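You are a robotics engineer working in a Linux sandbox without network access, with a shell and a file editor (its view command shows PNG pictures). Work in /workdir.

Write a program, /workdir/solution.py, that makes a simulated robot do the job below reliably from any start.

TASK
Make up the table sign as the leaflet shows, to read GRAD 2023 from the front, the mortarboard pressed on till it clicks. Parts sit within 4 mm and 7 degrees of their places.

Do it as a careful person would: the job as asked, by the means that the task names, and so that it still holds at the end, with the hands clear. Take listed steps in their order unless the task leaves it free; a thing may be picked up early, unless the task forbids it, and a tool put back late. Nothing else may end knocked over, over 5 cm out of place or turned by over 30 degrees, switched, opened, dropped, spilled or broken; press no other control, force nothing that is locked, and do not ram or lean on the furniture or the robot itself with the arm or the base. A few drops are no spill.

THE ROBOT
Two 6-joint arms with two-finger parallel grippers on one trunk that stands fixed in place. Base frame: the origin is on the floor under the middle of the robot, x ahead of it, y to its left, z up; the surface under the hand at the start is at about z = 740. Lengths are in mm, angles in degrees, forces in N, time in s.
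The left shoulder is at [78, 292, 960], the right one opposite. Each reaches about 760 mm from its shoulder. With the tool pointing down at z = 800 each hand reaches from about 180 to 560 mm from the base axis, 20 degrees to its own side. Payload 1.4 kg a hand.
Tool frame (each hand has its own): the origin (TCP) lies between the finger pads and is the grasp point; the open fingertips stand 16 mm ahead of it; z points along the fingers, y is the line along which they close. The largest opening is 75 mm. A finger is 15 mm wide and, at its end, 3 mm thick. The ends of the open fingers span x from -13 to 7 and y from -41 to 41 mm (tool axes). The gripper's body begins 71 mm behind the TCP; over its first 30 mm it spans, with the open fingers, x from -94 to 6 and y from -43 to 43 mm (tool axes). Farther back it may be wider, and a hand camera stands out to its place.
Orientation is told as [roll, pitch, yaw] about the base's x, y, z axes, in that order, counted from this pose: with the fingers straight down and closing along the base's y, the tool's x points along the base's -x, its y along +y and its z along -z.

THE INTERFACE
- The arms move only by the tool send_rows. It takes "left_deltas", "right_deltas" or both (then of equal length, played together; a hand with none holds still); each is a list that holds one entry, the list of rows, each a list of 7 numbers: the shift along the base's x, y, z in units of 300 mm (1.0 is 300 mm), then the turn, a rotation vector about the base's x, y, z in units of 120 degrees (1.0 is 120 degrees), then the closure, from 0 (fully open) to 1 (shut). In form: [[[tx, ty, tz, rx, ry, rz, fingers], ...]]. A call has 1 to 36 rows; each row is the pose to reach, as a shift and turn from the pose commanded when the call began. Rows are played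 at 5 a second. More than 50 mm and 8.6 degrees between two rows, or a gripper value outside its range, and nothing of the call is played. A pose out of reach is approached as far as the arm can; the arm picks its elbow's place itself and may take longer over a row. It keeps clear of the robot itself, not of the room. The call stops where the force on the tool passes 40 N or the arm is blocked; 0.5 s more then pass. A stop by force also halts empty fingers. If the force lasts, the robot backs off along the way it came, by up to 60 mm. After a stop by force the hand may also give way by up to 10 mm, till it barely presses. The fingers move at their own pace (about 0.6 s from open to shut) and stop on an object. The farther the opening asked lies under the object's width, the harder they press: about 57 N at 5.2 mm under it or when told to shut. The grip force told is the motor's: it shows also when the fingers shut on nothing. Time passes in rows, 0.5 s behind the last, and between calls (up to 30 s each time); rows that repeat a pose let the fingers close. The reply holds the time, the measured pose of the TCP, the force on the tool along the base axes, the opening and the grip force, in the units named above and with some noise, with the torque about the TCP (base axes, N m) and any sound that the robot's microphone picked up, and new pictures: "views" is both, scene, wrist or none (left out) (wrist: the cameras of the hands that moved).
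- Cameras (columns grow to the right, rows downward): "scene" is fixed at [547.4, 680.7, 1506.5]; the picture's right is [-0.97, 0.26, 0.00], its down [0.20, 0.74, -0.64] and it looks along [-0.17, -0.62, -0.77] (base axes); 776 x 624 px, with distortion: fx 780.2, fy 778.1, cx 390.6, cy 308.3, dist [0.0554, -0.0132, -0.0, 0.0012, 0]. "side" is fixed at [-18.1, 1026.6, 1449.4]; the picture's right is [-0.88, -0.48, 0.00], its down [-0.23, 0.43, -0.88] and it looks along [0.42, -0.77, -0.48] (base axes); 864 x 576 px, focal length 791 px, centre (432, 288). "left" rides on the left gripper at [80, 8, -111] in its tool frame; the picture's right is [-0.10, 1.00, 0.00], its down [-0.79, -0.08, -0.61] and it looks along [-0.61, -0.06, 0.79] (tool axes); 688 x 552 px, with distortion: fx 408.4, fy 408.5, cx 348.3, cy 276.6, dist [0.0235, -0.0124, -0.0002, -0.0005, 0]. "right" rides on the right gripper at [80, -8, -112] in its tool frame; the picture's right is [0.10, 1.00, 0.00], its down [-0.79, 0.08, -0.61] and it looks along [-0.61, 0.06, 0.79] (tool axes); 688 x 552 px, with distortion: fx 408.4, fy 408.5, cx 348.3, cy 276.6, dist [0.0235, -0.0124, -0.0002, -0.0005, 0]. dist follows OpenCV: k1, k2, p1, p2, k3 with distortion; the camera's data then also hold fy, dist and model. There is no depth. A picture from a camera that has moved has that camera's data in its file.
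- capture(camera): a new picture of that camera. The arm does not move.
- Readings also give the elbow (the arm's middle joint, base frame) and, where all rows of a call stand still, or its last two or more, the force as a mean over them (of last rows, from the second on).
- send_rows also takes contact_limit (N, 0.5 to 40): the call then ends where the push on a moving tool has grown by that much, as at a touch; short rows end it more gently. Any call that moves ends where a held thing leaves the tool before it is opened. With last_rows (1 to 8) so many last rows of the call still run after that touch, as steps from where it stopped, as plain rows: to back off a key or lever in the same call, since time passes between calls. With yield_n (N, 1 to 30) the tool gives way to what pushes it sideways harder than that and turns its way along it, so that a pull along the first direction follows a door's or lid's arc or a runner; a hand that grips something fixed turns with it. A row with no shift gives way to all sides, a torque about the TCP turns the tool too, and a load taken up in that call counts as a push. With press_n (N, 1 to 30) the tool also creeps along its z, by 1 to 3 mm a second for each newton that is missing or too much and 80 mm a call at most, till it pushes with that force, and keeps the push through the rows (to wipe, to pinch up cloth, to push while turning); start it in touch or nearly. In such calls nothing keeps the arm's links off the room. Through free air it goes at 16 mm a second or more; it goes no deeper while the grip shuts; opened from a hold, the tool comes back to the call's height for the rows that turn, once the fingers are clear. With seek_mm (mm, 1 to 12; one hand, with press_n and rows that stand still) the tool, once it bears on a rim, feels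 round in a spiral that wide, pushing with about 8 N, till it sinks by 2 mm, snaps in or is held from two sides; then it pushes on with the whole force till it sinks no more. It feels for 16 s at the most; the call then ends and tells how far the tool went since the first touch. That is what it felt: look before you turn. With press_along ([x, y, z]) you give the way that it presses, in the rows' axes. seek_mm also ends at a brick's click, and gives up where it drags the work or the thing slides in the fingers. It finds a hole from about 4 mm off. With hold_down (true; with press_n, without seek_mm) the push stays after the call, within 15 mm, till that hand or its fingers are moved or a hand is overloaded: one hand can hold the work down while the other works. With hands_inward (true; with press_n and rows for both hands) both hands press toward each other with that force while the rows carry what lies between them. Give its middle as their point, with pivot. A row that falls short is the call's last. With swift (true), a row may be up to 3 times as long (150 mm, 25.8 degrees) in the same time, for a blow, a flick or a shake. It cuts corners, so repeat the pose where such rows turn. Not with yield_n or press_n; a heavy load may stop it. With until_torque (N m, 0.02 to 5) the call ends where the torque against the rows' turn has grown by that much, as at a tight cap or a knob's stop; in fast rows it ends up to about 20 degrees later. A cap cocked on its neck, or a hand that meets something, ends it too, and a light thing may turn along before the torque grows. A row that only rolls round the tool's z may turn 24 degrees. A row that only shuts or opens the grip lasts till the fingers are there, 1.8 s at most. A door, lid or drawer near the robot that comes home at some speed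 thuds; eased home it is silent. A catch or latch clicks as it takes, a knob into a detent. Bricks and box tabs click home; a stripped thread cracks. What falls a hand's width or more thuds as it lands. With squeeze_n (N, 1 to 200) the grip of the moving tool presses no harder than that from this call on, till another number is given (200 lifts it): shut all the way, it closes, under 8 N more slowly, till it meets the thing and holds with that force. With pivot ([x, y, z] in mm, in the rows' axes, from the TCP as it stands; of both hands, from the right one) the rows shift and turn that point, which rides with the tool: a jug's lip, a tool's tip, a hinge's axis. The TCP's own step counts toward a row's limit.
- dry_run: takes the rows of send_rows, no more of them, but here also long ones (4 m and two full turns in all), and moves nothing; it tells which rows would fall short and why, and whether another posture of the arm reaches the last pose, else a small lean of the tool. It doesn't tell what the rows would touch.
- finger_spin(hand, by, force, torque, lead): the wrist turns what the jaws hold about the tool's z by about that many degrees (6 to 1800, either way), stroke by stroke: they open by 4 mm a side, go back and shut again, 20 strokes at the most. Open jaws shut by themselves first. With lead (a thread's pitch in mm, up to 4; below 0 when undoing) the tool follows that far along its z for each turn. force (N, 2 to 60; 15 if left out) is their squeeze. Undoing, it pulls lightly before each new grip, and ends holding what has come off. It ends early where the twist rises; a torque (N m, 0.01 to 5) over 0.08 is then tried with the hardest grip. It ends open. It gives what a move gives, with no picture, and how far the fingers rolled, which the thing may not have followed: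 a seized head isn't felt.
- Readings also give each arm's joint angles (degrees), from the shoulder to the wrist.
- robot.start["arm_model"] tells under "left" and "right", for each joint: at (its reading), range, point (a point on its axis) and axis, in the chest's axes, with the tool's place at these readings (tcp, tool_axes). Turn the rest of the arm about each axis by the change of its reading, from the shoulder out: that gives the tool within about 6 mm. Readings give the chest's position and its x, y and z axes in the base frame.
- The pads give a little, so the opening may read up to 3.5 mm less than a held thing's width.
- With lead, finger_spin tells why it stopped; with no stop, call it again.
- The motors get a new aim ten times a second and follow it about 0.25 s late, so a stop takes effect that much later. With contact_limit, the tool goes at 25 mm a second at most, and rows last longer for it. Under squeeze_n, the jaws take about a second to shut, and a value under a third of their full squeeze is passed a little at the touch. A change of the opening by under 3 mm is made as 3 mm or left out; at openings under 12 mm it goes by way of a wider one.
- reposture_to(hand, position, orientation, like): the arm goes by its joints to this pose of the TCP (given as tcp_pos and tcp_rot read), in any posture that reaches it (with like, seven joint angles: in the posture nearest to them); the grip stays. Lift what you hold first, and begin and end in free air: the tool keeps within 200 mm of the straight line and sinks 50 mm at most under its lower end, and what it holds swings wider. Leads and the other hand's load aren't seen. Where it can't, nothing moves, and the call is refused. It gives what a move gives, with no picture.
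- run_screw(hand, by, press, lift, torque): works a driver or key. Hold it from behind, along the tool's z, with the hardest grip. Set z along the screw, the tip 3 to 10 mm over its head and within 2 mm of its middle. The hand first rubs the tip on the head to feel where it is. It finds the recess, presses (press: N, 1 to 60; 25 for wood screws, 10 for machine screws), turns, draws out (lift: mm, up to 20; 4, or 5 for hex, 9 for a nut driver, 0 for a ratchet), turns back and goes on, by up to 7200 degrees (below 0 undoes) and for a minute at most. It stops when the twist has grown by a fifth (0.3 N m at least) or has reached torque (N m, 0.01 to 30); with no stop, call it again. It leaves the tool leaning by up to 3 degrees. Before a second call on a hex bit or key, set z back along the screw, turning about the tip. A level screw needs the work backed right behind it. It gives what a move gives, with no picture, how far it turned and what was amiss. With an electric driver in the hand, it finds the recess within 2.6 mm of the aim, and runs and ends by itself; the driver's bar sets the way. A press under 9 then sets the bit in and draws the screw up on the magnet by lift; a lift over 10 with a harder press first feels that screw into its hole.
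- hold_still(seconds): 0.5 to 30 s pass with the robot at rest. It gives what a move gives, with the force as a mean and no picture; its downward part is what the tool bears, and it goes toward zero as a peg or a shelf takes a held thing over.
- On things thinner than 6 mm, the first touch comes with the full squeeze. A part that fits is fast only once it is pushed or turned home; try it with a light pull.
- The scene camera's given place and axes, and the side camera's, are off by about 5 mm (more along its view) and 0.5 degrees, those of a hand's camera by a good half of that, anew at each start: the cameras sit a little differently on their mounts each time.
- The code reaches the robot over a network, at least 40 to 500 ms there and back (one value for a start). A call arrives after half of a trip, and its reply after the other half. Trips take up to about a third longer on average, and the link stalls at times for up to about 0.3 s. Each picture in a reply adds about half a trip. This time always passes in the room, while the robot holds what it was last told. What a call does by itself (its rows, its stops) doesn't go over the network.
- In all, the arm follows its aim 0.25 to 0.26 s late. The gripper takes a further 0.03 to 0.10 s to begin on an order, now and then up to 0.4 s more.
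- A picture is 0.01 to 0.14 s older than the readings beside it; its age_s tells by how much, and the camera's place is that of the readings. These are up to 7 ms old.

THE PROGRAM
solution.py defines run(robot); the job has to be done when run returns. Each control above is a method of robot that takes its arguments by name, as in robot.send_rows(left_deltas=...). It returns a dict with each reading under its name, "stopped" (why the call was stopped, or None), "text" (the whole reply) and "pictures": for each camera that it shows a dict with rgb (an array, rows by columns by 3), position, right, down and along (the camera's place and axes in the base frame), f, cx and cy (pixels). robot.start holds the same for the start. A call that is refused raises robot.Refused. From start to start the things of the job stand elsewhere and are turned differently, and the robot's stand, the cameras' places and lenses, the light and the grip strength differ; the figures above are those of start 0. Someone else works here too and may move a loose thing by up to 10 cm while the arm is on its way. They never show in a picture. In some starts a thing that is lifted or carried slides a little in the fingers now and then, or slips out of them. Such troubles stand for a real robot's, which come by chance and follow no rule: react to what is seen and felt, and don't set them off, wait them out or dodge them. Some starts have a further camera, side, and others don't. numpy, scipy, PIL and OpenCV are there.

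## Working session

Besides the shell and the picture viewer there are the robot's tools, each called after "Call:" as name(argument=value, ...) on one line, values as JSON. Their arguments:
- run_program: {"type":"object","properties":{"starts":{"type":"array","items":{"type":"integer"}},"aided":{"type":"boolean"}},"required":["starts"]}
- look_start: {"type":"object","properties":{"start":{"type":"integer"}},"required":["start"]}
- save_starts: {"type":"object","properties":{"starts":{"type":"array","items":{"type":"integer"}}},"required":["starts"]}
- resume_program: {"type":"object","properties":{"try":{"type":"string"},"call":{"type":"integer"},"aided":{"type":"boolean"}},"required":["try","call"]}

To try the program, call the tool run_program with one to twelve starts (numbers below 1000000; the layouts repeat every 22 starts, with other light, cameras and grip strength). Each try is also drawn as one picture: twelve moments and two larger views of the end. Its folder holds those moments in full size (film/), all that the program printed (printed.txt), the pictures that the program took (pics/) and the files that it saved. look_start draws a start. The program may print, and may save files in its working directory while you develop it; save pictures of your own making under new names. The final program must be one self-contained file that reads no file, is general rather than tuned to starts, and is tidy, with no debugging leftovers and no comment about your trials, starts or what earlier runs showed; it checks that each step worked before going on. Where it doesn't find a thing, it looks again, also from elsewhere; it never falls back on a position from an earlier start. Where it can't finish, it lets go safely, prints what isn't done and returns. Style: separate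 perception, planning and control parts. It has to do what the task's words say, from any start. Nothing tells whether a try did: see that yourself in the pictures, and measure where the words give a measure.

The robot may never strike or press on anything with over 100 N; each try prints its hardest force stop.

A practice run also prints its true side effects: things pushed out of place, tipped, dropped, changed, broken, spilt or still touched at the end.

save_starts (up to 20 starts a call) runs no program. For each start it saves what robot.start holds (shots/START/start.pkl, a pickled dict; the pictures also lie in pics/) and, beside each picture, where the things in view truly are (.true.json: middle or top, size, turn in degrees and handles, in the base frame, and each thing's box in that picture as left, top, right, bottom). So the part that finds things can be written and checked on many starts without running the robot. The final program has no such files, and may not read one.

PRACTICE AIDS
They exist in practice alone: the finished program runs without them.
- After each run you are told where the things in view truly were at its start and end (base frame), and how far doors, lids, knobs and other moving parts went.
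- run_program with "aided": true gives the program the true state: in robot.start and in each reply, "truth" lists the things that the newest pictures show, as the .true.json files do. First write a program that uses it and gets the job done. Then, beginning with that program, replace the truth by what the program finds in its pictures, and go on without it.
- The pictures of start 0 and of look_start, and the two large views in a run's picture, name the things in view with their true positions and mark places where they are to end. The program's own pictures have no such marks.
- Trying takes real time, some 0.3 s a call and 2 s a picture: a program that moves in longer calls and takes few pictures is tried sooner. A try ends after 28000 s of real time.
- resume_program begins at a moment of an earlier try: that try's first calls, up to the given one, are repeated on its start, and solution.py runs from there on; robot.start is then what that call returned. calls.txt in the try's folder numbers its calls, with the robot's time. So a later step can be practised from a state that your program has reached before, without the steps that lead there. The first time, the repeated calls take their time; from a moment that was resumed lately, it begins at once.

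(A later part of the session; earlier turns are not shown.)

```bash
cd /workdir; cat src/d_vision.py src/f_space.py
```

```text
# ======================================================================================
# Perception: fitting shapes to a picture
# ======================================================================================

# Brightness and yellowness of each paint against the table, in natural logarithms.
TONES = np.array([(0.05, 1.3), (0.5, 0.05), (-0.7, -0.55), (-0.8, 0.05)], np.float32)
SHADE = 0.5
FEWEST_SAMPLES = 25

Fit = collections.namedtuple("Fit", "pose information gradient score")
Outline = collections.namedtuple("Outline", "points tangents outward")


class Picture:
    """A camera's picture. Points that go with it are given in that camera's frame."""

    def __init__(self, camera, data):
        self.camera = camera
        self.rgb = np.asarray(data["rgb"])
        self.height, self.width = self.rgb.shape[:2]
        self.focal = np.array([data["f"], data.get("fy", data["f"])])
        self.centre = np.array([data["cx"], data["cy"]])
        self.lens = np.asarray(data.get("dist", np.zeros(5)), float)
        u, _, vt = np.linalg.svd(np.c_[data["right"], data["down"], data["along"]])
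        self.eye = pose(u @ vt, data["position"])
        self.screen = np.zeros((self.height, self.width), np.uint8)

    def gradients(self):
        """The structure tensor of the colours, against the brightness round about."""
        image = cv2.GaussianBlur(self.rgb.astype(np.float32), (0, 0), 0.7)
        dx, dy = (cv2.Scharr(image, -1, *axis, scale=1 / 32) for axis in ((1, 0), (0, 1)))
        mean = np.full((1, 3), 1 / 3, np.float32)
        level = (cv2.GaussianBlur(cv2.transform(image, mean), (0, 0), 4.0) + 30.0) ** 2
        return np.dstack([cv2.transform(part, mean) / level for part in (dx * dx, dx * dy, dy * dy)])

    def tones(self):
        """Brightness and yellowness against the picture's greys, at halving resolutions."""
        image = self.rgb.astype(np.float32) + 12
        bright, yellow = np.log(image.mean(2)), 1.3 * np.log(image[..., 0] / image[..., 2])
        grey = (abs(yellow) < 0.3) & (bright > np.log(75)) & (self.screen == 0)
        levels = [np.dstack([tone - np.median(tone[grey] if grey.any() else tone)
                             for tone in (bright, yellow)])]
        for _ in range(3):
            levels.append(cv2.pyrDown(levels[-1]))
        return levels

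    def project(self, points):
        xy = points[..., :2] / np.maximum(points[..., 2:], 1.0)
        x, y = xy[..., 0], xy[..., 1]
        r2 = np.minimum(x * x + y * y, 2.0)
        k1, k2, p1, p2, k3 = self.lens
        radial = 1 + r2 * (k1 + r2 * (k2 + r2 * k3))
        bent = np.stack([x * radial + 2 * p1 * x * y + p2 * (r2 + 2 * x * x),
                         y * radial + p1 * (r2 + 2 * y * y) + 2 * p2 * x * y], -1)
        return bent * self.focal + self.centre

    def shows(self, points):
        """Which points lie in the picture and aren't screened by the camera's own gripper."""
        pixels = self.project(points)
        size = np.array([self.width, self.height])
        inside = (points[..., 2] > 30) & ((pixels > 3) & (pixels < size - 4)).all(-1)
        cells = np.where(inside[..., None], pixels, 0).astype(int)
        return inside & (self.screen[cells[..., 1], cells[..., 0]] == 0)

    def hide(self, hulls):
        for points in hulls:
            corners = np.round(self.project(points)).astype(np.int32)
            cv2.fillConvexPoly(self.screen, cv2.convexHull(corners), 1)
        self.screen = cv2.dilate(self.screen, np.ones((7, 7), np.uint8))

    def tones_at(self, points, grain):
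        """The tones at a 2-D array of points, smoothed to about that many mm."""
        pixels_per_grain = grain * self.focal[0] / max(np.median(points[..., 2]), 50.0)
        level = int(np.clip(np.log2(pixels_per_grain), 0, 3))
        return sample(self.tones[level], self.project(points) / 2 ** level)


def sample(image, pixels, method=cv2.INTER_LINEAR):
    return cv2.remap(image, pixels.astype(np.float32), None, method,
                     borderMode=cv2.BORDER_REPLICATE)


def hidden(points, bodies, margin):
    """Which points lie behind one of the bodies, given as shapes with their poses."""
    result = np.zeros(len(points), bool)
    for shape, T in bodies:
        back = inverse(T)
        starts = apply(back, points)
        length = np.linalg.norm(points, axis=1)
        rays = (back[:3, 3] - starts) / length[:, None]
        middle = ((shape.centre - starts) * rays).sum(1)
        miss = ((starts + middle[:, None] * rays - shape.centre) ** 2).sum(1)
        half = np.sqrt(np.maximum((shape.radius + 2) ** 2 - miss, 0))
        way, end = np.maximum(middle - half, 1.5), np.minimum(middle + half, length - 25)
        live = np.flatnonzero((way < end) & ~result)
        for count in range(45):
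            if not len(live):
                break
            gap = shape.distance(starts[live] + way[live, None] * rays[live]) - margin
            result[live[gap < 0]] = True
            way[live] += np.maximum(gap, 1.0 + 0.15 * count)
            live = live[(gap >= 0) & (way[live] < end[live])]
    return result


def along_lines(picture, lines, T, spacing):
    """Points spread over lines a few pixels apart, with the line that each lies on."""
    ends = picture.project(apply(T, lines))
    length = np.minimum(np.linalg.norm(ends[:, 1] - ends[:, 0], axis=1), 1200)
    counts = np.round(length / max(spacing, length.sum() / 2500)).astype(int)
    index = np.repeat(np.arange(len(lines)), counts)
    share = (np.arange(len(index)) - (np.cumsum(counts) - counts)[index] + 0.5) / counts[index]
    spans = lines[index, 1] - lines[index, 0]
    return lines[index, 0] + share[:, None] * spans, unit(spans), index


def visible_outline(picture, shape, T, screens):
    """Samples of those edges of a shape that the picture should show."""
    points, tangents, index = along_lines(picture, shape.edges[:, :6].reshape(-1, 2, 3), T, 3.0)
    edges = shape.edges[index]
    first, second, kind, rounding = edges[:, 6:9], edges[:, 9:12], edges[:, 12], edges[:, 13:]
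    view = unit(inverse(T)[:3, 3] - points)
    facing = np.stack([(first * view).sum(1), (second * view).sum(1)]) > 0
    inner, rim = facing.all(0), facing.any(0) & ~facing.all(0)
    keep = np.select([kind == FOLD, kind == SMOOTH], [inner, rim], inner | rim)
    keep &= picture.shows(apply(T, points))
    seen = apply(T, points[keep])
    keep[keep] = ~(hidden(seen, [(shape, T)], -0.3) | hidden(seen, screens, 1.5))

    bisector, outward = unit(first + second), unit(np.cross(tangents, view))
    outward *= np.sign((outward * bisector).sum(1, keepdims=True)) * rim[:, None]
    axis = (first + second) / np.maximum(1 + (first * second).sum(1, keepdims=True), 0.3)
    points = points + rounding * (np.where(rim[:, None], outward, bisector) - axis)
    return Outline(points[keep], tangents[keep], outward[keep])


def project_outline(picture, outline, T):
    """The samples' pixels, their normals, and how far a step of the shape moves them that way."""
    points = apply(T, outline.points)
    pixels = picture.project(points)
    ahead = picture.project(points + 0.5 * outline.tangents @ T[:3, :3].T)
    normals = unit(ahead - pixels)[:, ::-1] * (1, -1)
    slope = np.c_[normals, -(normals * points[:, :2]).sum(1) / points[:, 2]]
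    slope *= picture.focal[0] / points[:, 2:]
    return pixels, normals, np.c_[slope, np.cross(points - T[:3, 3], slope) * RAD]


def edge_strength(picture, pixels, normals, offsets):
    """The picture's gradient across and along each sample, at offsets along its normal."""
    tensor = sample(picture.gradients, pixels[:, None] + offsets[:, None] * normals[:, None],
                    cv2.INTER_CUBIC)
    nx, ny = normals[:, :1], normals[:, 1:]
    across = tensor[..., 0] * nx * nx + 2 * tensor[..., 1] * nx * ny + tensor[..., 2] * ny * ny
    along = tensor[..., 0] + tensor[..., 2] - across
    return np.sqrt(np.maximum(across, 0)), np.sqrt(np.maximum(along, 0))


def nearest_edges(picture, pixels, normals, window):
    """For each sample, the offset of the likeliest edge within a window, and a weight for it."""
    offsets = np.arange(-window - 0.5, window + 0.51, 0.5)
    across, along = edge_strength(picture, pixels, normals, offsets)
    middle = across[:, 1:-1]
    peaks = ((middle > across[:, :-2]) & (middle >= across[:, 2:])
             & (middle > 2.5 * along[:, 1:-1]) & (middle > 0.012))
    merit = peaks * np.sqrt(middle) * np.exp(-0.5 * (offsets[1:-1] / (0.6 * window)) ** 2)
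    best = merit.argmax(1) + 1
    before, peak, after = (across[np.arange(len(best)), best + i] for i in (-1, 0, 1))
    found = merit.max(1) > 0
    fine = 0.25 * (before - after) / np.minimum(before - 2 * peak + after, -1e-9)
    return np.where(found, offsets[best] + fine, 0), found * peak / (peak + 0.03)


def pixel_spread(picture, outline, T, covariance):
    """How many pixels the samples may lie off, as a standard deviation."""
    slopes = project_outline(picture, outline, T)[2]
    return np.sqrt(np.percentile(((slopes @ covariance) * slopes).sum(1), 90))


def rough_fit(picture, outline, T, covariance, random):
    """The pose, among many drawn round T, at which most samples fall on edges."""
    few = Outline(*(part[::len(part) // 150 + 1] for part in outline))
    for _ in range(4):
        spread = pixel_spread(picture, few, T, covariance)
        if spread < 1.0:
            break
        window = int(min(3 * spread + 3, 60))
        pixels, normals, slopes = project_outline(picture, few, T)
        across, along = edge_strength(picture, pixels, normals, np.arange(-window, window + 1.0))
        merit = np.maximum(across - 1.5 * along, 0)
        blur = max(0.7, window / 16)
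        merit = ndimage.gaussian_filter1d(
            ndimage.maximum_filter1d(merit / (merit + 0.03), int(1.5 * blur), axis=1), blur, axis=1)
        merit[:, [0, -1]] = merit.mean()
        mean, scatter = np.zeros(6), covariance
        for _ in range(5):
            steps = mean + random.standard_normal((1200, 6)) @ np.linalg.cholesky(scatter).T
            cells = np.clip(np.round(steps @ slopes.T) + window, 0, 2 * window).astype(int)
            best = steps[np.argsort(-merit[np.arange(len(merit)), cells].sum(1))[:30]]
            mean, scatter = best.mean(0), 1.3 * np.cov(best.T) + 1e-4 * covariance
        T, covariance = nudged(T, best[0]), covariance / 9
    return T


def fine_fit(picture, outline, T, prior, covariance):
    """The least-squares fit of the samples to the picture's edges, near a prior pose."""
    stiffness = np.zeros((7, 7))
    stiffness[:6, :6], stiffness[6, 6] = np.linalg.inv(covariance), 1 / 0.25 ** 2
    noise = 0.25 ** 2 * max(1.0, len(outline.points) / 40)
    for window in (3.0, 2.0, 2.0, 1.5, 1.5):
        pixels, normals, slopes = project_outline(picture, outline, T)
        swell = np.sign((slopes[:, :3] * (outline.outward @ T[:3, :3].T)).sum(1))
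        slopes = np.c_[slopes, swell]
        offsets, weights = nearest_edges(picture, pixels, normals, window)
        weights = weights / (1 + (offsets / (0.35 * window)) ** 2) / noise
        information, gradient = slopes.T @ (slopes * weights[:, None]), slopes.T @ (offsets * weights)
        step = np.linalg.solve(information + stiffness,
                               gradient + stiffness @ np.r_[difference(prior, T), 0])
        T = nudged(T, step[:6])
    score = np.mean((weights > 0) & (abs(offsets - slopes @ step) < 0.8))
    gradient = gradient - information[:, :6] @ step[:6]
    share = information[:6, 6] / (information[6, 6] + stiffness[6, 6])
    return Fit(T, information[:6, :6] - np.outer(share, information[6, :6]),
               gradient[:6] - share * gradient[6], score)


def fit_shape(picture, shape, T, covariance, screens, random):
    """The best fit of a shape near a pose, or None where too little of it is in view."""
    outline = visible_outline(picture, shape, T, screens)
    if len(outline.points) < FEWEST_SAMPLES:
        return None
    start = rough_fit(picture, outline, T, covariance, random)
    if pixel_spread(picture, outline, T, np.diag(difference(start, T) ** 2)) > 2:
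        outline = visible_outline(picture, shape, start, screens)
        if len(outline.points) < FEWEST_SAMPLES:
            return None
    return fine_fit(picture, outline, start, T, covariance)


def fit_fingers(picture, opening, T, covariance, random):
    points, tangents, _ = along_lines(picture, finger_outline(picture.camera, opening), T, 4.0)
    keep = picture.shows(apply(T, points))
    outline = Outline(points[keep], tangents[keep], 0 * points[keep])
    fits = [fine_fit(picture, outline, rough_fit(picture, outline, T, covariance, random), T,
                     covariance) for _ in range(3)]
    return max(fits, key=lambda fit: fit.score)


class Patch:
    """The picture round a point, seen straight on at a fixed scale, to match shapes against."""

    def __init__(self, picture, centre, radius, grain, up, screens):
        along = unit(centre)
        right = unit(np.cross(Y, along))
        self.axes = np.c_[right, np.cross(along, right), along]
        self.centre, self.grain, self.up = centre, grain, up
        self.half = int(radius / grain) + 5
        ticks = np.arange(-self.half, self.half + 1) * grain
        points = centre + np.stack(np.meshgrid(ticks, ticks), -1) @ self.axes[:, :2].T
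        self.shown = picture.shows(points)
        self.shown[self.shown] = ~hidden(points[self.shown], screens, 1.0)
        self.tones = picture.tones_at(points, grain)
        if self.shown.any():
            plain = self.shown & (abs(self.tones) < 0.35).all(-1)
            self.tones[~self.shown] = np.median(self.tones[plain if plain.any() else self.shown], 0)

    def draw(self, shape, turned):
        """The shape as it would look here, and the pixel of its middle."""
        points, normals = shape.surface
        R = self.axes.T @ turned[:3, :3]
        depth = np.linalg.norm(self.centre)
        placed = (points - shape.centre) @ R.T + depth * Z
        front = np.flatnonzero(((normals @ R.T) * placed).sum(1) < 0)
        front = front[np.argsort(-placed[front, 2])]
        cells = np.round(placed[front, :2] * depth / placed[front, 2:] / self.grain).astype(int)
        cells = np.clip(cells, 4 - self.half, self.half - 4)
        middle = 3 - cells.min(0)
        cells += middle
        tones = TONES[shape.paints[front]]
        tones[:, 0] -= SHADE * (1 - np.clip(normals[front] @ turned[:3, :3].T @ self.up, 0, 1))
        drawing = np.zeros((*(cells.max(0)[::-1] + 4), 2), np.float32)
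        drawing[cells[:, 1], cells[:, 0]] = tones
        return cv2.GaussianBlur(drawing, (0, 0), 0.6), middle

    def match(self, shape, turned):
        """How like the shape the patch is at best, and the shape's middle there."""
        drawing, middle = self.draw(shape, turned)
        likeness = cv2.matchTemplate(self.tones, drawing, cv2.TM_CCOEFF_NORMED)
        _, best, _, corner = cv2.minMaxLoc(likeness)
        return best, self.centre + self.axes[:, :2] @ (corner + middle - self.half) * self.grain


# ======================================================================================
# Planning: room to move
# ======================================================================================

FAR = 60.0
# From careful to bold: the clearance on the way, how fast it has to grow away from a cramped end,
# and how many random waypoints are tried.
ROUTE_TERMS = ((22, 0.25, 0), (22, 0.25, 25), (22, 0.25, 60), (22, 0.08, 25), (10, 0.03, 60))
ARM_BERTH = 18.0
PARKED = np.array([-20.0, -5.0, 100.0, 78.0, 90.0, -20.0])

Load = collections.namedtuple("Load", "shape local")


def block(low, high):
    return Shape(low, high, lambda points: box_distance(points, low, high)), np.eye(4)


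# The table, the robot's stand and trunk, and the wall.
FIXTURES = [block((-900, -1500, 0), (1500, 1500, TABLE_Z)),
            block((-900, -560, 0), (170, 560, 880)),
            block((-900, -520, 0), (140, 520, 1020)),
            block((950, -1500, 0), (1500, 1500, 2500))]


def swollen(bodies, by):
    return [(Shape(shape.low - by, shape.high + by,
                   lambda points, shape=shape: shape.distance(points) - by), T) for shape, T in bodies]


def gaps_to(bodies, points, radii=0.0):
    """For each stack of balls, how far it is from the nearest of the bodies, up to FAR."""
    reach = FAR + np.max(radii)
    radii = np.broadcast_to(radii, points.shape[:-1])
    gaps = np.full(len(points), FAR)
    lows, highs = points.min(1), points.max(1)
    for shape, T in bodies:
        corners = apply(T, shell(shape.low, shape.high, 1e9))
        near = ((lows < corners.max(0) + reach) & (highs > corners.min(0) - reach)).all(1)
        local = apply(inverse(T), points[near])
        gap = box_distance(local, shape.low, shape.high) - radii[near]
        close = gap < FAR / 2
        gap[close] = shape.distance(local[close]) - radii[near][close]
        gaps[near] = np.minimum(gaps[near], gap.min(1))
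    return gaps


def gripper_gaps(bodies, tools, opening):
    """The clearance of a gripper at a stack of poses; its rear is given a wider berth."""
    balls = gripper_balls(round(opening))
    berth = 0.03 * np.linalg.norm(balls[:, [0, 2]] - (0, 16), axis=1)
    return gaps_to(bodies, apply(tools, balls[:, :3]), balls[:, 3] + berth)


def link_gaps(bodies, frames):
    """The clearance of forearm and wrist, for a stack of an arm's link frames."""
    elbow, end, wrist = frames[1:4, :, :3, 3]
    motor = wrist + 58 * frames[2, :, :3, 0]
    balls = np.stack([0.5 * elbow + 0.5 * end, 0.25 * elbow + 0.75 * end, end, wrist, motor], 1)
    return gaps_to(bodies, balls, 55.0)


class Space:
    """The room that an arm has among some bodies, with its opening and what it holds."""

    def __init__(self, arm, bodies, opening, load=None):
        self.arm, self.bodies, self.opening, self.load = arm, bodies + FIXTURES, opening, load

    def gaps(self, qs):
        """The clearance at each row of joint readings."""
        frames = self.arm.frames(qs)
        gaps = np.minimum(gripper_gaps(self.bodies, frames[-1], self.opening),
                          link_gaps(self.bodies, frames))
        if self.load is not None:
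            hull = apply(frames[-1] @ self.load.local, self.load.shape.hull)
            gaps = np.minimum(gaps, gaps_to(self.bodies, hull))
        return gaps

    def raised(self, q):
        """Readings that hold the tool higher than q does, and nearer the shoulder."""
        T = self.arm.frames(q)[-1]
        inward = unit((60, 300 * side_of(self.arm.hand), T[2, 3]) - T[:3, 3])
        moves = [shift(*(up * Z + back * inward)) @ T
                 for up, back in ((50, 0), (110, 0), (110, 60), (180, 60), (0, 80))]
        qs = self.arm.angles(np.array(moves + [T @ shift(z=-70)]))
        return list(qs[joint_room(qs) > 2])

    def route(self, goal, random):
        """Joint readings to pass, in straight legs, from here to the goal; None if barred."""
        start = self.arm.q
        ends = np.array([start, goal])
        end_gaps = self.gaps(ends)
        end_points = self.arm.frames(ends)[-1][:, :3, 3]
        if end_gaps[1] < -12:
            return None

        def is_free(gap, growth, a, b):
            qs = np.linspace(a, b, int(abs(b - a).max() / 2.5) + 2)
            away = np.linalg.norm(self.arm.frames(qs)[-1][:, None, :3, 3] - end_points, axis=-1)
            near_ends = np.minimum(0.8 * end_gaps, end_gaps) - 1 + growth * away
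            return np.all(self.gaps(qs) >= np.minimum(gap, near_ends.min(1)))

        vias = self.raised(start) + self.raised(goal) + self.raised((start + goal) / 2) + [PARKED]
        for gap, growth, extra in ROUTE_TERMS:
            drawn = random.uniform(ends.min(0) - 25, ends.max(0) + 25, (4 * extra + 1, 6))
            drawn = drawn[(joint_room(drawn) > 5) & (self.gaps(drawn) > gap)][:extra]
            route = shortest_route([start, goal] + vias + list(drawn),
                                   functools.partial(is_free, gap, growth))
            if route is not None:
                return route
        return None


def shortest_route(nodes, is_free):
    """The shortest way from the first node to the second, testing legs only as they are needed."""
    nodes = np.array(nodes)
    lengths = np.linalg.norm((nodes[:, None] - nodes) * (1, 1, 1, 0.6, 0.6, 0.3), axis=-1) + 10
    tested = set()
    for _ in range(150):
        before = csgraph.dijkstra(lengths, indices=0, return_predecessors=True)[1]
        if before[1] < 0:
            break
        chain = [1]
        while chain[0] != 0:
            chain.insert(0, before[chain[0]])
        for leg in set(zip(chain, chain[1:])) - tested:
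            if not is_free(*nodes[list(leg)]):
                lengths[leg] = lengths[leg[::-1]] = 0
                break
            tested.add(leg)
        else:
            return nodes[chain[1:]]
    return None


# ======================================================================================
# Planning: ways to take hold
# ======================================================================================

TIP_HEIGHT = 3.0

# The tool's pose in the thing's frame, the width that it grips, the opening with which it comes
# and goes, and a cost.
Grasp = collections.namedtuple("Grasp", "local width opening cost")


def jaws(point, closing, outward, width, gapes, cost=0.0, pad=9.0):
    """The grasps, either way round, that pinch a point from the outward side."""
    return [Grasp(pose(np.c_[np.cross(outward, y), y, -outward], point + pad * outward), width,
                  min(width + gape, FULL_OPENING), cost + 3.0 * i)
            for y in (closing, -closing) for i, gape in enumerate(gapes)]


def leaning(axis, toward, angle):
    return axis * np.cos(angle * RAD) + toward * np.sin(angle * RAD)


@functools.lru_cache(None)
def seating_grasps(kind):
    """The grasps with which a part can be set in its seat."""
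    if kind == "cap":
        middle = Z * (BOARD_LOW + BOARD_TOP) / 2
        return [grasp for lean in range(-50, 51, 10) for grasp in
                jaws(middle, X, leaning(Z, Y, lean), 2 * BOARD, (21, 10), abs(lean) / 8, pad=5.0)]
    top = Z * (shape_of(kind).high[2] - 9)
    return [grasp for lean in range(-40, 41, 10) for grasp in
            jaws(top, Y, leaning(Z, X, lean), 2 * HALF_THICKNESS, (14,), abs(lean) / 5, pad=0.0)]


@functools.lru_cache(None)
def picking_grasps(kind):
    """The grasps with which a part can be taken from the table, however it rests."""
    grasps = list(seating_grasps(kind))
    if kind == "cap":
        for angle, lean in itertools.product((-50, 50), range(-40, 41, 20)):
            closing = leaning(X, Y, angle)
            outward = leaning(-Z, np.cross(Z, closing), lean)
            grasps += jaws(Z * 2.5, closing, outward, 2 * CROWN, (20,), 5.0)
        for side, lean in itertools.product((-X, X), range(0, 51, 10)):
            beside_tassel = Z * (BOARD_LOW + BOARD_TOP) / 2 + 14 * side
            grasps += jaws(beside_tassel, Y, leaning(Z, side, lean), 2 * BOARD, (21,), 8.0, pad=5.0)
        return grasps
    half, _, height = shape_of(kind).high
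    for face, lean in itertools.product((-Y, Y), (*range(-50, 41, 10), 45, 50)):
        depth = TIP_HEIGHT - HALF_THICKNESS + 7 * (np.cos(lean * RAD) + abs(np.sin(lean * RAD)))
        for z, cost in ((FOOT / 2 + 1, 0.0), (height - 0.75 * half, 6.0)):
            grasps += jaws(z * Z + depth * face, X, leaning(face, -Z, lean), 2 * half, (22, 10),
                           cost + abs(lean - 20) / 15)
    for angle in range(50, 311, 20):
        foot = np.array([(half - 10) * np.sin(angle * RAD), 0, FOOT / 2 + 1])
        grasps += jaws(foot, Y, leaning(Z, X, angle), 2 * HALF_THICKNESS, (20,), 3.0, pad=5.0)
    return grasps


@functools.lru_cache(None)
def sliding_grasps():
    """The grasps by which the plinth is slid: across its upper tier, or between two slots."""
    grasps = []
    for lean in range(-45, 46, 15):
        for x in range(-120, 121, 40):
            grasps += jaws(np.array([x, 30, UPPER_TIER - 14]), Y, leaning(Z, X, lean), 60.0, (15,),
                           abs(x) / 20)
        for x in (-66, 0, 66) if abs(lean) >= 30 else ():
            grasps += jaws(np.array([x, 30, UPPER_TIER + 3.5]), X, leaning(Z, Y, lean), 13.4, (24,),
                           6 + abs(x) / 10)
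    return grasps


def touches(shape, T):
    """The poses, as grasps, in which shut fingertips hover over the flat top of a thing at T."""
    points, normals = shape.surface
    tops = points[normals @ T[2, :3] > 0.9]
    placed = apply(T, tops)
    merits = placed[:, 2] - shape.distance(tops - 6 * T[2, :3]) - 0.02 * placed[:, 0]
    over = inverse(T) @ shift(*placed[merits.argmax()] + 8 * Z) if len(tops) else None
    return [Grasp(over @ rot_z(yaw) @ rot_y(-lean) @ DOWN @ rot_z(roll) @ shift(z=-16), 0.0, 0.0,
                  lean / 10)
            for yaw in range(-90, 91, 15) for lean in range(0, 61, 10) for roll in range(0, 360, 45)
            if over is not None]
```

Call:
look_start(start=129)

```text
clock: 0.0
left_tcp_pos: [290.4, 167.6, 982.9]
left_tcp_rot: [0.4, -0.2, 0.2]
left_force: [0.4, -0.2, -1.0]
left_wrist_torque: [0.03, -0.02, -0.01]
left_width: 75.1
left_gripper_force: 0.0
left_joint angles: [26.0, 7.1, 0.0, 96.4, 76.5, 90.5, 26.2]
left_elbow: [107.1, 277.1, 1222.0]
right_tcp_pos: [277.3, -440.0, 980.3]
right_tcp_rot: [-0.6, 0.0, -0.2]
right_force: [0.3, 0.2, -0.9]
right_wrist_torque: [-0.04, 0.02, 0.0]
right_width: 75.1
right_gripper_force: 0.0
right_joint angles: [-27.9, 5.0, 0.0, 99.2, 75.5, 90.5, -27.7]
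right_elbow: [98.2, -320.0, 1222.9]
chest position: [0.0, 0.0, 959.8]
chest axes: [[1.0, 0.0004, 0.0], [-0.0004, 1.0, 0.0], [0.0, 0.0, 1.0]]
pictures: runs/027_start129/pics/000_scene.png, runs/027_start129/pics/000_right.png, runs/027_start129/pics/000_left.png, runs/027_start129/pics/000_side.png
```

View /workdir/runs/027_start129/pics/000_scene.png

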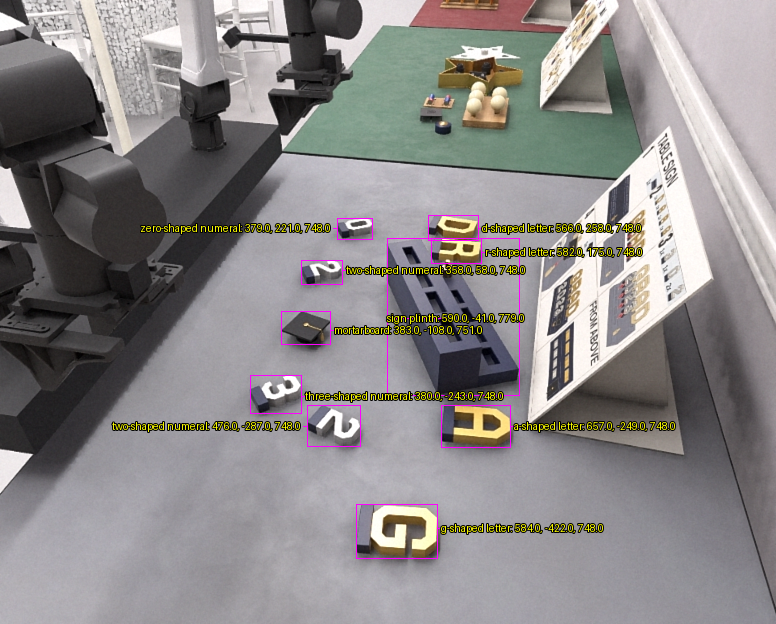

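```bash
cd /workdir; cat src/g_plans.py
```

```text
# ======================================================================================
# Planning: the moves of the job
# ======================================================================================

HOVER = 55.0
LEAST_ROOM = 4.0
LEAST_GAP = 1.5
STAND_OFF = 50.0
DROP = 2.0
FIRM_PUSH = 25.0

Reach = collections.namedtuple("Reach", "merit hand grasp")
Handover = collections.namedtuple("Handover", "merit q grasp")
Place = collections.namedtuple("Place", "merit pose tool leads_on")
Pull = collections.namedtuple("Pull", "merit reach way")
Slide = collections.namedtuple("Slide", "merit reach goal in_the_way")


def best_first(options):
    return sorted(options, key=lambda option: -option.merit)


def nominal_room(hand, tools):
    return joint_room(joint_angles(hand, tools))


def reach_merits(room, cost):
    return np.where(room > LEAST_ROOM, np.minimum(room, 20) - cost, -np.inf)


def sign_at(T, steps):
    """The bodies of the plinth at a pose, with the parts of so many steps in their seats."""
    return [(shape_of("plinth"), T)] + [(shape_of(kind), T @ seat) for kind, seat in SEATS[:steps]]


def sweep(start, goal):
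    """The poses through which a thing passes as it slides to a goal."""
    distance, angle = apart(goal, start)
    shares = np.linspace(0, 1, int(max(distance / 20, angle / 6)) + 2)
    return np.array([between(start, goal, share) for share in shares])


def grasp_gaps(bodies, T, grasps):
    """The clearance of each grasp on a thing at T, as the hand comes down on it."""
    gaps = np.zeros(len(grasps))
    for opening in {grasp.opening for grasp in grasps}:
        which = [i for i, grasp in enumerate(grasps) if grasp.opening == opening]
        tools = np.array([shift(z=z) @ T @ grasps[i].local for i in which for z in (0, 18, 45)])
        gaps[which] = gripper_gaps(bodies, tools, opening).reshape(-1, 3).min(1)
    return gaps


@functools.lru_cache(None)
def free_seating_grasps(step):
    """The seating grasps for a step that keep clear of the sign as it stands by then."""
    kind, seat = SEATS[step]
    grasps = seating_grasps(kind)
    gaps = grasp_gaps(sign_at(np.eye(4), step), seat, grasps)
    return [grasp for grasp, gap in zip(grasps, gaps) if gap > 3]


@functools.lru_cache(None)
def meeting_poses(hand):
    """Easy poses of a tool in the room between the arms, with their joint readings."""
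    random = np.random.default_rng(1)
    tools = np.tile(np.eye(4), (80000, 1, 1))
    tools[:, :3, :3] = Rotation.from_quat(random.standard_normal((len(tools), 4))).as_matrix()
    tools[:, :3, 3] = random.uniform((260, -300, 820), (580, 300, 980), (len(tools), 3))
    qs = joint_angles(hand, tools)
    easy = (joint_room(qs) > 12) & (tools[:, 2, 2] < 0.1)
    return tools[easy], qs[easy]


class Planner:
    """Chooses grasps, handovers, places and viewpoints for the world as it is believed to be."""

    def __init__(self, world):
        self.world, self.arms, self.random = world, world.arms, np.random.default_rng(2)
        # How much chance is mixed into the merits, so that what keeps failing is tried another way.
        self.unrest = 0.0

    def load(self, hand):
        part = self.world.held(hand)
        return part and Load(part.shape, part.local)

    def space(self, hand, opening):
        """The room that a hand has now. Till the plinth is found, it may stand anywhere."""
        bodies = (self.world.bodies([self.world.held(hand)])
                  + swollen(self.arms[other(hand)].bodies(), ARM_BERTH))
        if not self.world.plinth.known:
            top = TABLE_Z + self.world.whole("plinth").high[2]
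            bodies.append(block((*TABLE_AREA[0], 0), (*TABLE_AREA[1], top)))
        return Space(self.arms[hand], bodies, opening, self.load(hand))

    def route(self, hand, q, opening):
        if not joint_room(q) > 0:
            return None
        return self.space(hand, opening).route(q, self.random)

    def room_below(self, hand):
        """How far a hand can go straight down with what it holds."""
        arm, drops = self.arms[hand], np.arange(0, 400, 2.0)
        qs = arm.angles(np.array([shift(z=-drop) @ arm.pose for drop in drops]))
        free = joint_room(qs) > 0
        space = Space(arm, self.world.bodies([self.world.held(hand)]), arm.opening, self.load(hand))
        free[free] = space.gaps(qs[free]) > DROP
        return drops[max(free.argmin() - 1, 0)]

    # ----- Grasps

    def reaches(self, shape, T, grasps, bodies, hands=HANDS, leeway=0.0):
        """The ways, best first, in which a hand can come down on a thing at T among some bodies."""
        tools = T @ np.array([grasp.local for grasp in grasps])
        found = []
        for hand in hands:
            arm = self.arms[hand]
            low, high = (arm.angles(shift(z=z) @ tools) for z in (0, HOVER))
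            room = np.minimum(joint_room(low), joint_room(high)) + leeway
            easy = room > LEAST_ROOM
            if easy.any():
                gaps = np.minimum(*(link_gaps(bodies, arm.frames(q[easy])) for q in (low, high)))
                room[easy] = np.minimum(room[easy], LEAST_ROOM + gaps + leeway)
            found += [Reach(merit, hand, grasp) for grasp, merit
                      in zip(grasps, reach_merits(room, [grasp.cost for grasp in grasps]))
                      if merit > -np.inf]
        gaps = grasp_gaps([(shape, T)] + FIXTURES, T, [reach.grasp for reach in found])
        found = [reach for reach, gap in zip(found, gaps) if gap > LEAST_GAP]
        gaps = grasp_gaps(bodies, T, [reach.grasp for reach in found])
        return best_first(reach._replace(merit=self.random.normal(reach.merit + min(gap, 10), self.unrest))
                          for reach, gap in zip(found, gaps) if gap > LEAST_GAP)

    def picks(self, part):
        return self.reaches(part.shape, part.pose, picking_grasps(part.kind),
                            self.world.bodies([part]))

    def still_free(self, thing, planned, reach):
        """Whether a reach that was planned for a thing at one pose does for it as it lies now."""
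        return (thing.known and is_near(thing.pose, planned, 25, 15)
                and bool(self.reaches(thing.shape, thing.pose, [reach.grasp],
                                      self.world.bodies([thing]), [reach.hand], leeway=2.5)))

    def can_seat(self, step, hand, grasp):
        """Whether a hand can set the part that it holds in its seat without a new grasp."""
        closing = X if KINDS[step] == "cap" else Y
        return (abs(grasp.local[:3, 1] @ closing) > 0.9
                and bool(self.seatings(step, self.world.plinth.pose, [grasp], [hand])))

    def seatings(self, step, plinth, grasps=None, hands=HANDS):
        """The ways to set the part of a step in its seat, with the plinth at a pose."""
        kind, seat = SEATS[step]
        bodies = sign_at(plinth, step) + self.world.bodies(self.world.things)
        found = self.reaches(shape_of(kind), plinth @ seat, grasps or free_seating_grasps(step),
                             bodies, hands)
        return [reach for reach in found if kind != "cap" or self._can_press(reach, plinth @ seat)]

    def _can_press(self, reach, T):
        """Whether the aim that presses a part at T home keeps to the joints' range and off the
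        robot's body."""
        hand, grasp = reach.hand, reach.grasp
        q = self.arms[hand].angles(T @ grasp.local)
        q = q + joint_leads(hand, q, inverse(grasp.local)[:3, 3], -FIRM_PUSH * Z)
        return (joint_room(q) > 0
                and gripper_gaps(FIXTURES[1:], tool_pose(hand, q[None]), grasp.width)[0] > -8)

    @staticmethod
    def deliveries(kind, picks, seatings):
        """The picks, best first, that lead to a seating at once or by way of the other hand."""
        found = []
        for pick in picks:
            direct = [seating.merit + 10 for seating in seatings
                      if seating.hand == pick.hand and seating.grasp is pick.grasp]
            far_from_top = (pick.grasp.local[2, 2] > 0.3 if kind == "cap" else
                            apply(pick.grasp.local, 9 * Z)[2] < 2 * FOOT)
            passed = [seating.merit for seating in seatings
                      if seating.hand != pick.hand and far_from_top]
            if direct + passed:
                found.append(pick._replace(merit=pick.merit + max(direct + passed)))
        return best_first(found)

    def delivery(self, part, step):
        """The best pick from which a part gets to its seat, or None."""
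        seatings = self.seatings(step, self.world.plinth.pose)
        found = []
        for pick in self.deliveries(part.kind, self.picks(part), seatings)[:16]:
            if any(s.hand == pick.hand and s.grasp is pick.grasp for s in seatings):
                return pick
            handover = self.handover(part, pick.hand, pick.grasp, seatings)
            if handover is not None:
                found.append(pick._replace(merit=pick.merit + handover.merit))
            if len(found) == 5:
                break
        return max(found, key=lambda pick: pick.merit, default=None)

    # ----- Passing a part from hand to hand

    def handover(self, part, giver, held, seatings):
        """The best way for the other hand to take a part over with a seating grasp, or None."""
        taker = other(giver)
        bodies = self.world.bodies([part])
        tools, qs = meeting_poses(giver)
        poses = tools @ inverse(held.local)
        middles = apply(poses, part.shape.centre[None])
        below = middles * (1, 1, 0) + (TABLE_Z + 20) * Z
        large = self.world.bodies(self.world.parts) + FIXTURES[1:]
        safety = 0.2 * gaps_to(large, below, 40.0) - 0.04 * (middles[:, 0, 2] - TABLE_Z)
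        found = []
        for seating in [seating for seating in seatings if seating.hand == taker][:5]:
            grasp = seating.grasp
            way_in = np.array([grasp.local @ shift(z=-back) for back in (0, 15, 30, STAND_OFF)])
            if gripper_gaps([(gripper_shape(held.opening), held.local)], way_in,
                            grasp.opening).min() < 8:
                continue
            taking = joint_angles(taker, poses @ grasp.local)
            room = np.minimum(joint_room(qs), joint_room(taking))
            travel = abs(qs - PARKED).sum(1) + abs(np.nan_to_num(taking) - PARKED).sum(1)
            merits = self.random.normal(np.minimum(room, 25) + safety - 0.01 * travel + seating.merit,
                                        self.unrest)
            order = np.argsort(-np.where(room > 10, merits, -np.inf))[:min(60, np.sum(room > 10))]
            for chunk in np.array_split(order, 4) if len(order) >= 4 else ():
                i = next((i for i in chunk[self._can_meet(
                    giver, tools[chunk], held, poses[chunk] @ grasp.local, grasp, bodies)]), None)
                if i is not None:
                    found.append(Handover(merits[i], self.arms[giver].angles(tools[i]), grasp))
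                    break
        return max(found, key=lambda handover: handover.merit, default=None)

    def _can_meet(self, giver, giving, held, taking, grasp, bodies):
        """Which pairs of tool poses leave both hands room to come and go."""
        free = np.ones(len(giving), bool)
        for hand, tools, opening in ((giver, giving, held.opening),
                                     (other(giver), taking, grasp.opening)):
            parked = swollen(self.arms[other(hand)].bodies(PARKED), ARM_BERTH + 10)
            space = Space(self.arms[hand], bodies + parked, opening)
            for back in (0, STAND_OFF):
                qs = self.arms[hand].angles(tools @ shift(z=-back))
                free &= joint_room(qs) > 6
                if free.any():
                    free[free] = space.gaps(qs[free]) > 25
        return free

    # ----- Setting a part down in a better place

    def resting_place(self, part, step, hand, grasp, slide=None):
        """The best place to lay a part that is held with this grasp, or None.

        If it can't be laid flat, it is set down at a tilt and left to settle.
        """
        for tilt in (0, 20, -20, 40, -40, 60, -60):
            as_if = grasp._replace(local=grasp.local @ shift(z=9) @ rot_y(tilt) @ shift(z=-9))
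            place = self._flat_place(part, step, hand, as_if, slide)
            if place is not None:
                lowest = apply(place.tool @ inverse(grasp.local), part.shape.hull)[:, 2].min()
                return place._replace(merit=place.merit - abs(tilt),
                                      tool=shift(z=max(TABLE_Z - lowest, 0) + DROP) @ place.tool)
        return None

    def _flat_place(self, part, step, hand, grasp, slide):
        plinth = self.world.plinth.pose
        way = sweep(plinth, slide.goal) if slide else [plinth]
        loose = self.world.bodies([part, self.world.plinth])
        taken = loose + [(self.world.plinth.shape, T) for T in way] + FIXTURES[1:]
        spots = lattice((250, -450, 0), (610, 450, 0), 30)
        free = gaps_to(taken, spots[:, None] + (TABLE_Z + 8) * Z, part.shape.radius)
        spots, free = spots[free > 12], free[free > 12]
        turns = np.array([part.shape.resting(rot_z(angle) @ rest) for rest in part.shape.rests
                          if (rest @ grasp.local)[2, 2] < -0.5 for angle in range(0, 360, 20)])
        if not len(turns):
            return None
        poses = np.tile(turns, (len(spots), 1, 1))
        poses[:, :3, 3] += np.repeat(spots, len(turns), axis=0)
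        room = np.minimum(*(nominal_room(hand, shift(z=z) @ poses @ grasp.local) for z in (0, HOVER)))
        merits = (reach_merits(room - 4, 0) + 0.2 * np.repeat(np.minimum(free, 40), len(turns))
                  - 0.01 * np.linalg.norm(poses[:, :3, 3] - part.pose[:3, 3], axis=1)
                  - 0.5 * apply(poses, part.shape.centre[None])[:, 0, 2] + 0.5 * TABLE_Z)
        poses, merits = poses[merits > -np.inf], merits[merits > -np.inf]
        if not len(poses):
            return None

        seatings = self.seatings(step, way[-1])
        grasps = [g for g in picking_grasps(part.kind) if (turns @ g.local)[:, 2, 2].min() < -0.6]
        onward = self.deliveries(part.kind, [Reach(-g.cost, h, g) for g in grasps for h in HANDS],
                                 seatings)
        stopover = -100 - 0.1 * np.linalg.norm(poses[:, :2, 3] - (350, 0), axis=1)
        merits = merits + np.max([stopover] + [pick.merit + reach_merits(
            nominal_room(pick.hand, poses @ pick.grasp.local) - 4, 0) for pick in onward[:40]], 0)
        order = np.argsort(-merits)
        fallback = None
        for i in np.r_[order[:10], order[10:600:10]]:
            if self.reaches(part.shape, shift(z=DROP) @ poses[i], [grasp], self.world.bodies([part]),
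                            [hand]):
                picks = self.reaches(part.shape, poses[i], grasps, loose + sign_at(way[-1], step))
                place = Place(merits[i], poses[i], poses[i] @ grasp.local,
                              bool(self.deliveries(part.kind, picks, seatings)))
                if place.leads_on:
                    return place
                fallback = fallback or place
        return fallback

    def relocation(self, part, step, slide=None):
        """The best pick for laying a part in a better place, or None."""
        picks = self.picks(part)
        found = []
        for pick in picks[:3] + picks[3::max(len(picks) // 12, 1)]:
            place = self.resting_place(part, step, pick.hand, pick.grasp, slide)
            if place is not None:
                found.append(pick._replace(merit=pick.merit + place.merit + 100 * place.leads_on))
            if sum(pick.merit > 100 for pick in found) == 3:
                break
        return max(found, key=lambda pick: pick.merit, default=None)

    def pull(self, part):
        """The best way to draw a part that no hand can take into the open, or None."""
        bodies = self.world.bodies([part])
        found = []
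        for reach in self.reaches(part.shape, part.pose, touches(part.shape, part.pose), bodies)[:5]:
            arm = self.arms[reach.hand]
            for length, angle in itertools.product((40, 70, 100), range(0, 360, 20)):
                way = apply(rot_z(angle), length * X)
                poses = sweep(part.pose, shift(*way) @ part.pose)
                gaps = gaps_to(bodies + FIXTURES[1:], apply(poses, part.shape.hull))
                qs = arm.angles(poses @ reach.grasp.local)
                if (gaps.min() > min(gaps[0] - 1, 10) and joint_room(qs).min() > LEAST_ROOM
                        and Space(arm, bodies, 0).gaps(qs).min() > 0):
                    far = np.linalg.norm(poses[-1, :2, 3] - (400, 220 * side_of(reach.hand)))
                    found.append(Pull(reach.merit + 0.5 * min(gaps[-1], 40) - 0.15 * far, reach, way))
        return max(found, key=lambda pull: pull.merit, default=None)

    # ----- Sliding the plinth to where the hands reach all its seats

    @staticmethod
    def seat_merits(poses, step):
        """How well each hand reaches a step's seat, for a stack of poses of the plinth."""
        merits = {hand: np.full(len(poses), -np.inf) for hand in HANDS}
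        for grasp in free_seating_grasps(step):
            tools = poses @ SEATS[step][1] @ grasp.local
            cramped = tools[:, 0, 3] < 340
            cramped[cramped] = gripper_gaps(FIXTURES[1:], tools[cramped], grasp.opening) < 12
            for hand in HANDS:
                room = np.minimum(*(nominal_room(hand, shift(z=z) @ tools) for z in (0, HOVER)))
                merits[hand] = np.maximum(merits[hand], reach_merits(room - 3 - 90 * cramped,
                                                                     2 * grasp.cost))
        return merits

    def seats_in_reach(self, steps, plinth, spare=0.0):
        return all(max(self.seat_merits(plinth[None], step).values()) > spare
                   and self.seatings(step, plinth) for step in steps)

    def slide(self, parts):
        """The best move of the plinth, given the parts that are left by step, or None."""
        plinth, leaflet = self.world.plinth, self.world.bodies(self.world.things)
        now = plinth.pose
        places = lattice((330, -100, -60), (470, 100, 60), 20)
        goals = rot_z(places[:, 2] + heading(now[:, 0]))
        goals[:, :3, 3] = np.c_[places[:, :2], np.full(len(places), now[2, 3])]
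        merits = -0.02 * np.linalg.norm(goals[:, :3, 3] - now[:3, 3], axis=1) - 0.06 * abs(places[:, 2])
        merits -= 100 * (gaps_to(FIXTURES[1:] + leaflet, apply(goals, plinth.shape.hull)) < 30)
        picks = {step: self.reaches(part.shape, part.pose, picking_grasps(part.kind), leaflet)
                 for step, part in parts.items() if part.known}
        for step in parts:
            by_hand = self.seat_merits(goals, step)
            either = np.maximum(*by_hand.values())
            takers = {other(pick.hand) for pick in picks.get(step, ()) if pick.merit > 15}
            merits = merits + 0.4 * np.max([either - 12] + [by_hand[hand] for hand in takers], 0)

        reaches = self.reaches(plinth.shape, now, sliding_grasps(), self.world.bodies([plinth]))
        holds = np.array([reach.merit + reach_merits(nominal_room(
            reach.hand, goals @ reach.grasp.local) - 4, 0) for reach in reaches]).reshape(-1, len(goals))
        merits += 0.3 * (holds.max(0, initial=-np.inf) - 45)
        bother = {step: 4 if self.picks(parts[step]) else 40 for step in picks}
        best = Slide(-np.inf, None, None, None)
        for i in np.argsort(-merits)[:min(np.sum(merits > -50), 150)]:
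            way, reach = sweep(now, goals[i]), reaches[holds[:, i].argmax()]
            if merits[i] > best.merit and self._can_slide(reach, way):
                in_the_way = [step for step in picks
                              if self._in_the_way(parts[step], step, picks[step], way)]
                merit = merits[i] - sum(bother[step] for step in in_the_way)
                if merit > best.merit and self.seats_in_reach(parts, goals[i], 3):
                    best = Slide(merit, reach, goals[i], in_the_way)
        return best if best.reach else None

    def _can_slide(self, reach, way):
        plinth, arm = self.world.plinth, self.arms[reach.hand]
        fixed = self.world.bodies(self.world.things)
        gaps = gaps_to(fixed + FIXTURES[1:], apply(way, plinth.shape.hull))
        qs = arm.angles(way @ reach.grasp.local)
        return (gaps.min() > min(gaps[0] - 1, 25) and joint_room(qs).min() > LEAST_ROOM
                and Space(arm, fixed, reach.grasp.opening).gaps(qs).min() > 25)

    def _in_the_way(self, part, step, picks, way):
        """Whether the plinth would run into a part, or the sign would hem it in."""
        gaps = gaps_to([(self.world.plinth.shape, np.eye(4))],
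                       apply(inverse(way) @ part.pose, part.shape.hull))
        grasps = [pick.grasp for pick in picks[:12]]
        return (gaps.min() < min(gaps[0] - 1, 20)
                or not np.any(grasp_gaps(sign_at(way[-1], step), part.pose, grasps) > 8))

    # ----- Viewpoints

    def viewpoints(self, hand, target, distance, facing=None, watched=None):
        """Joint readings, best first, from which a hand's camera sees a point well.

        With facing, the point lies on a flat thing with that normal, to be seen from either side.
        """
        arm, count = self.arms[hand], 6000
        mount = self.world.cameras[hand].local
        yaw, pitch, roll = self.random.uniform((-150, -30, -50), (150, 65, 50), (count, 3)).T
        tools = rot_z(yaw) @ rot_y(-pitch) @ rot_x(roll) @ DOWN
        spots = self.random.uniform((-0.3, -0.4, 1), (0.3, -0.18, 1), (count, 3))
        depths = self.random.uniform(0.9, 1.9, count)
        spots = apply(mount, spots * distance * depths[:, None])
        tools[:, :3, 3] = target - (tools[:, :3, :3] @ spots[..., None])[..., 0]
        eyes = apply(tools, mount[None, :3, 3])[:, 0]
        sights = unit(eyes - target)
        qs = joint_angles(hand, tools)
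        merits = (reach_merits(joint_room(qs) - 4, 12 * depths)
                  - 0.02 * abs(np.nan_to_num(qs) - arm.q).sum(1))
        if facing is None:
            merits += 20 * np.minimum(sights[:, 2], 0.85)
        else:
            merits += 50 * np.minimum(abs(sights @ facing), 0.7) - 20 * abs(sights[:, 2] - 0.5)
        merits[tools[:, 2, 3] < TABLE_Z + 80] = -np.inf
        order = np.argsort(-merits)[:np.sum(merits > -np.inf)]
        screens = self.world.bodies([watched]) + self.arms[other(hand)].bodies()
        lines = target + np.linspace(0.15, 0.9, 16)[:, None] * (eyes[order] - target)[:, None]
        order = order[gaps_to(screens, lines) > 10]
        space = self.space(hand, FULL_OPENING)
        for first in range(0, len(order), 50):
            qs = arm.angles(tools[order[first:first + 50]])
            qs = qs[joint_room(qs) > LEAST_ROOM]
            yield from qs[space.gaps(qs) > 32] if len(qs) else ()
```

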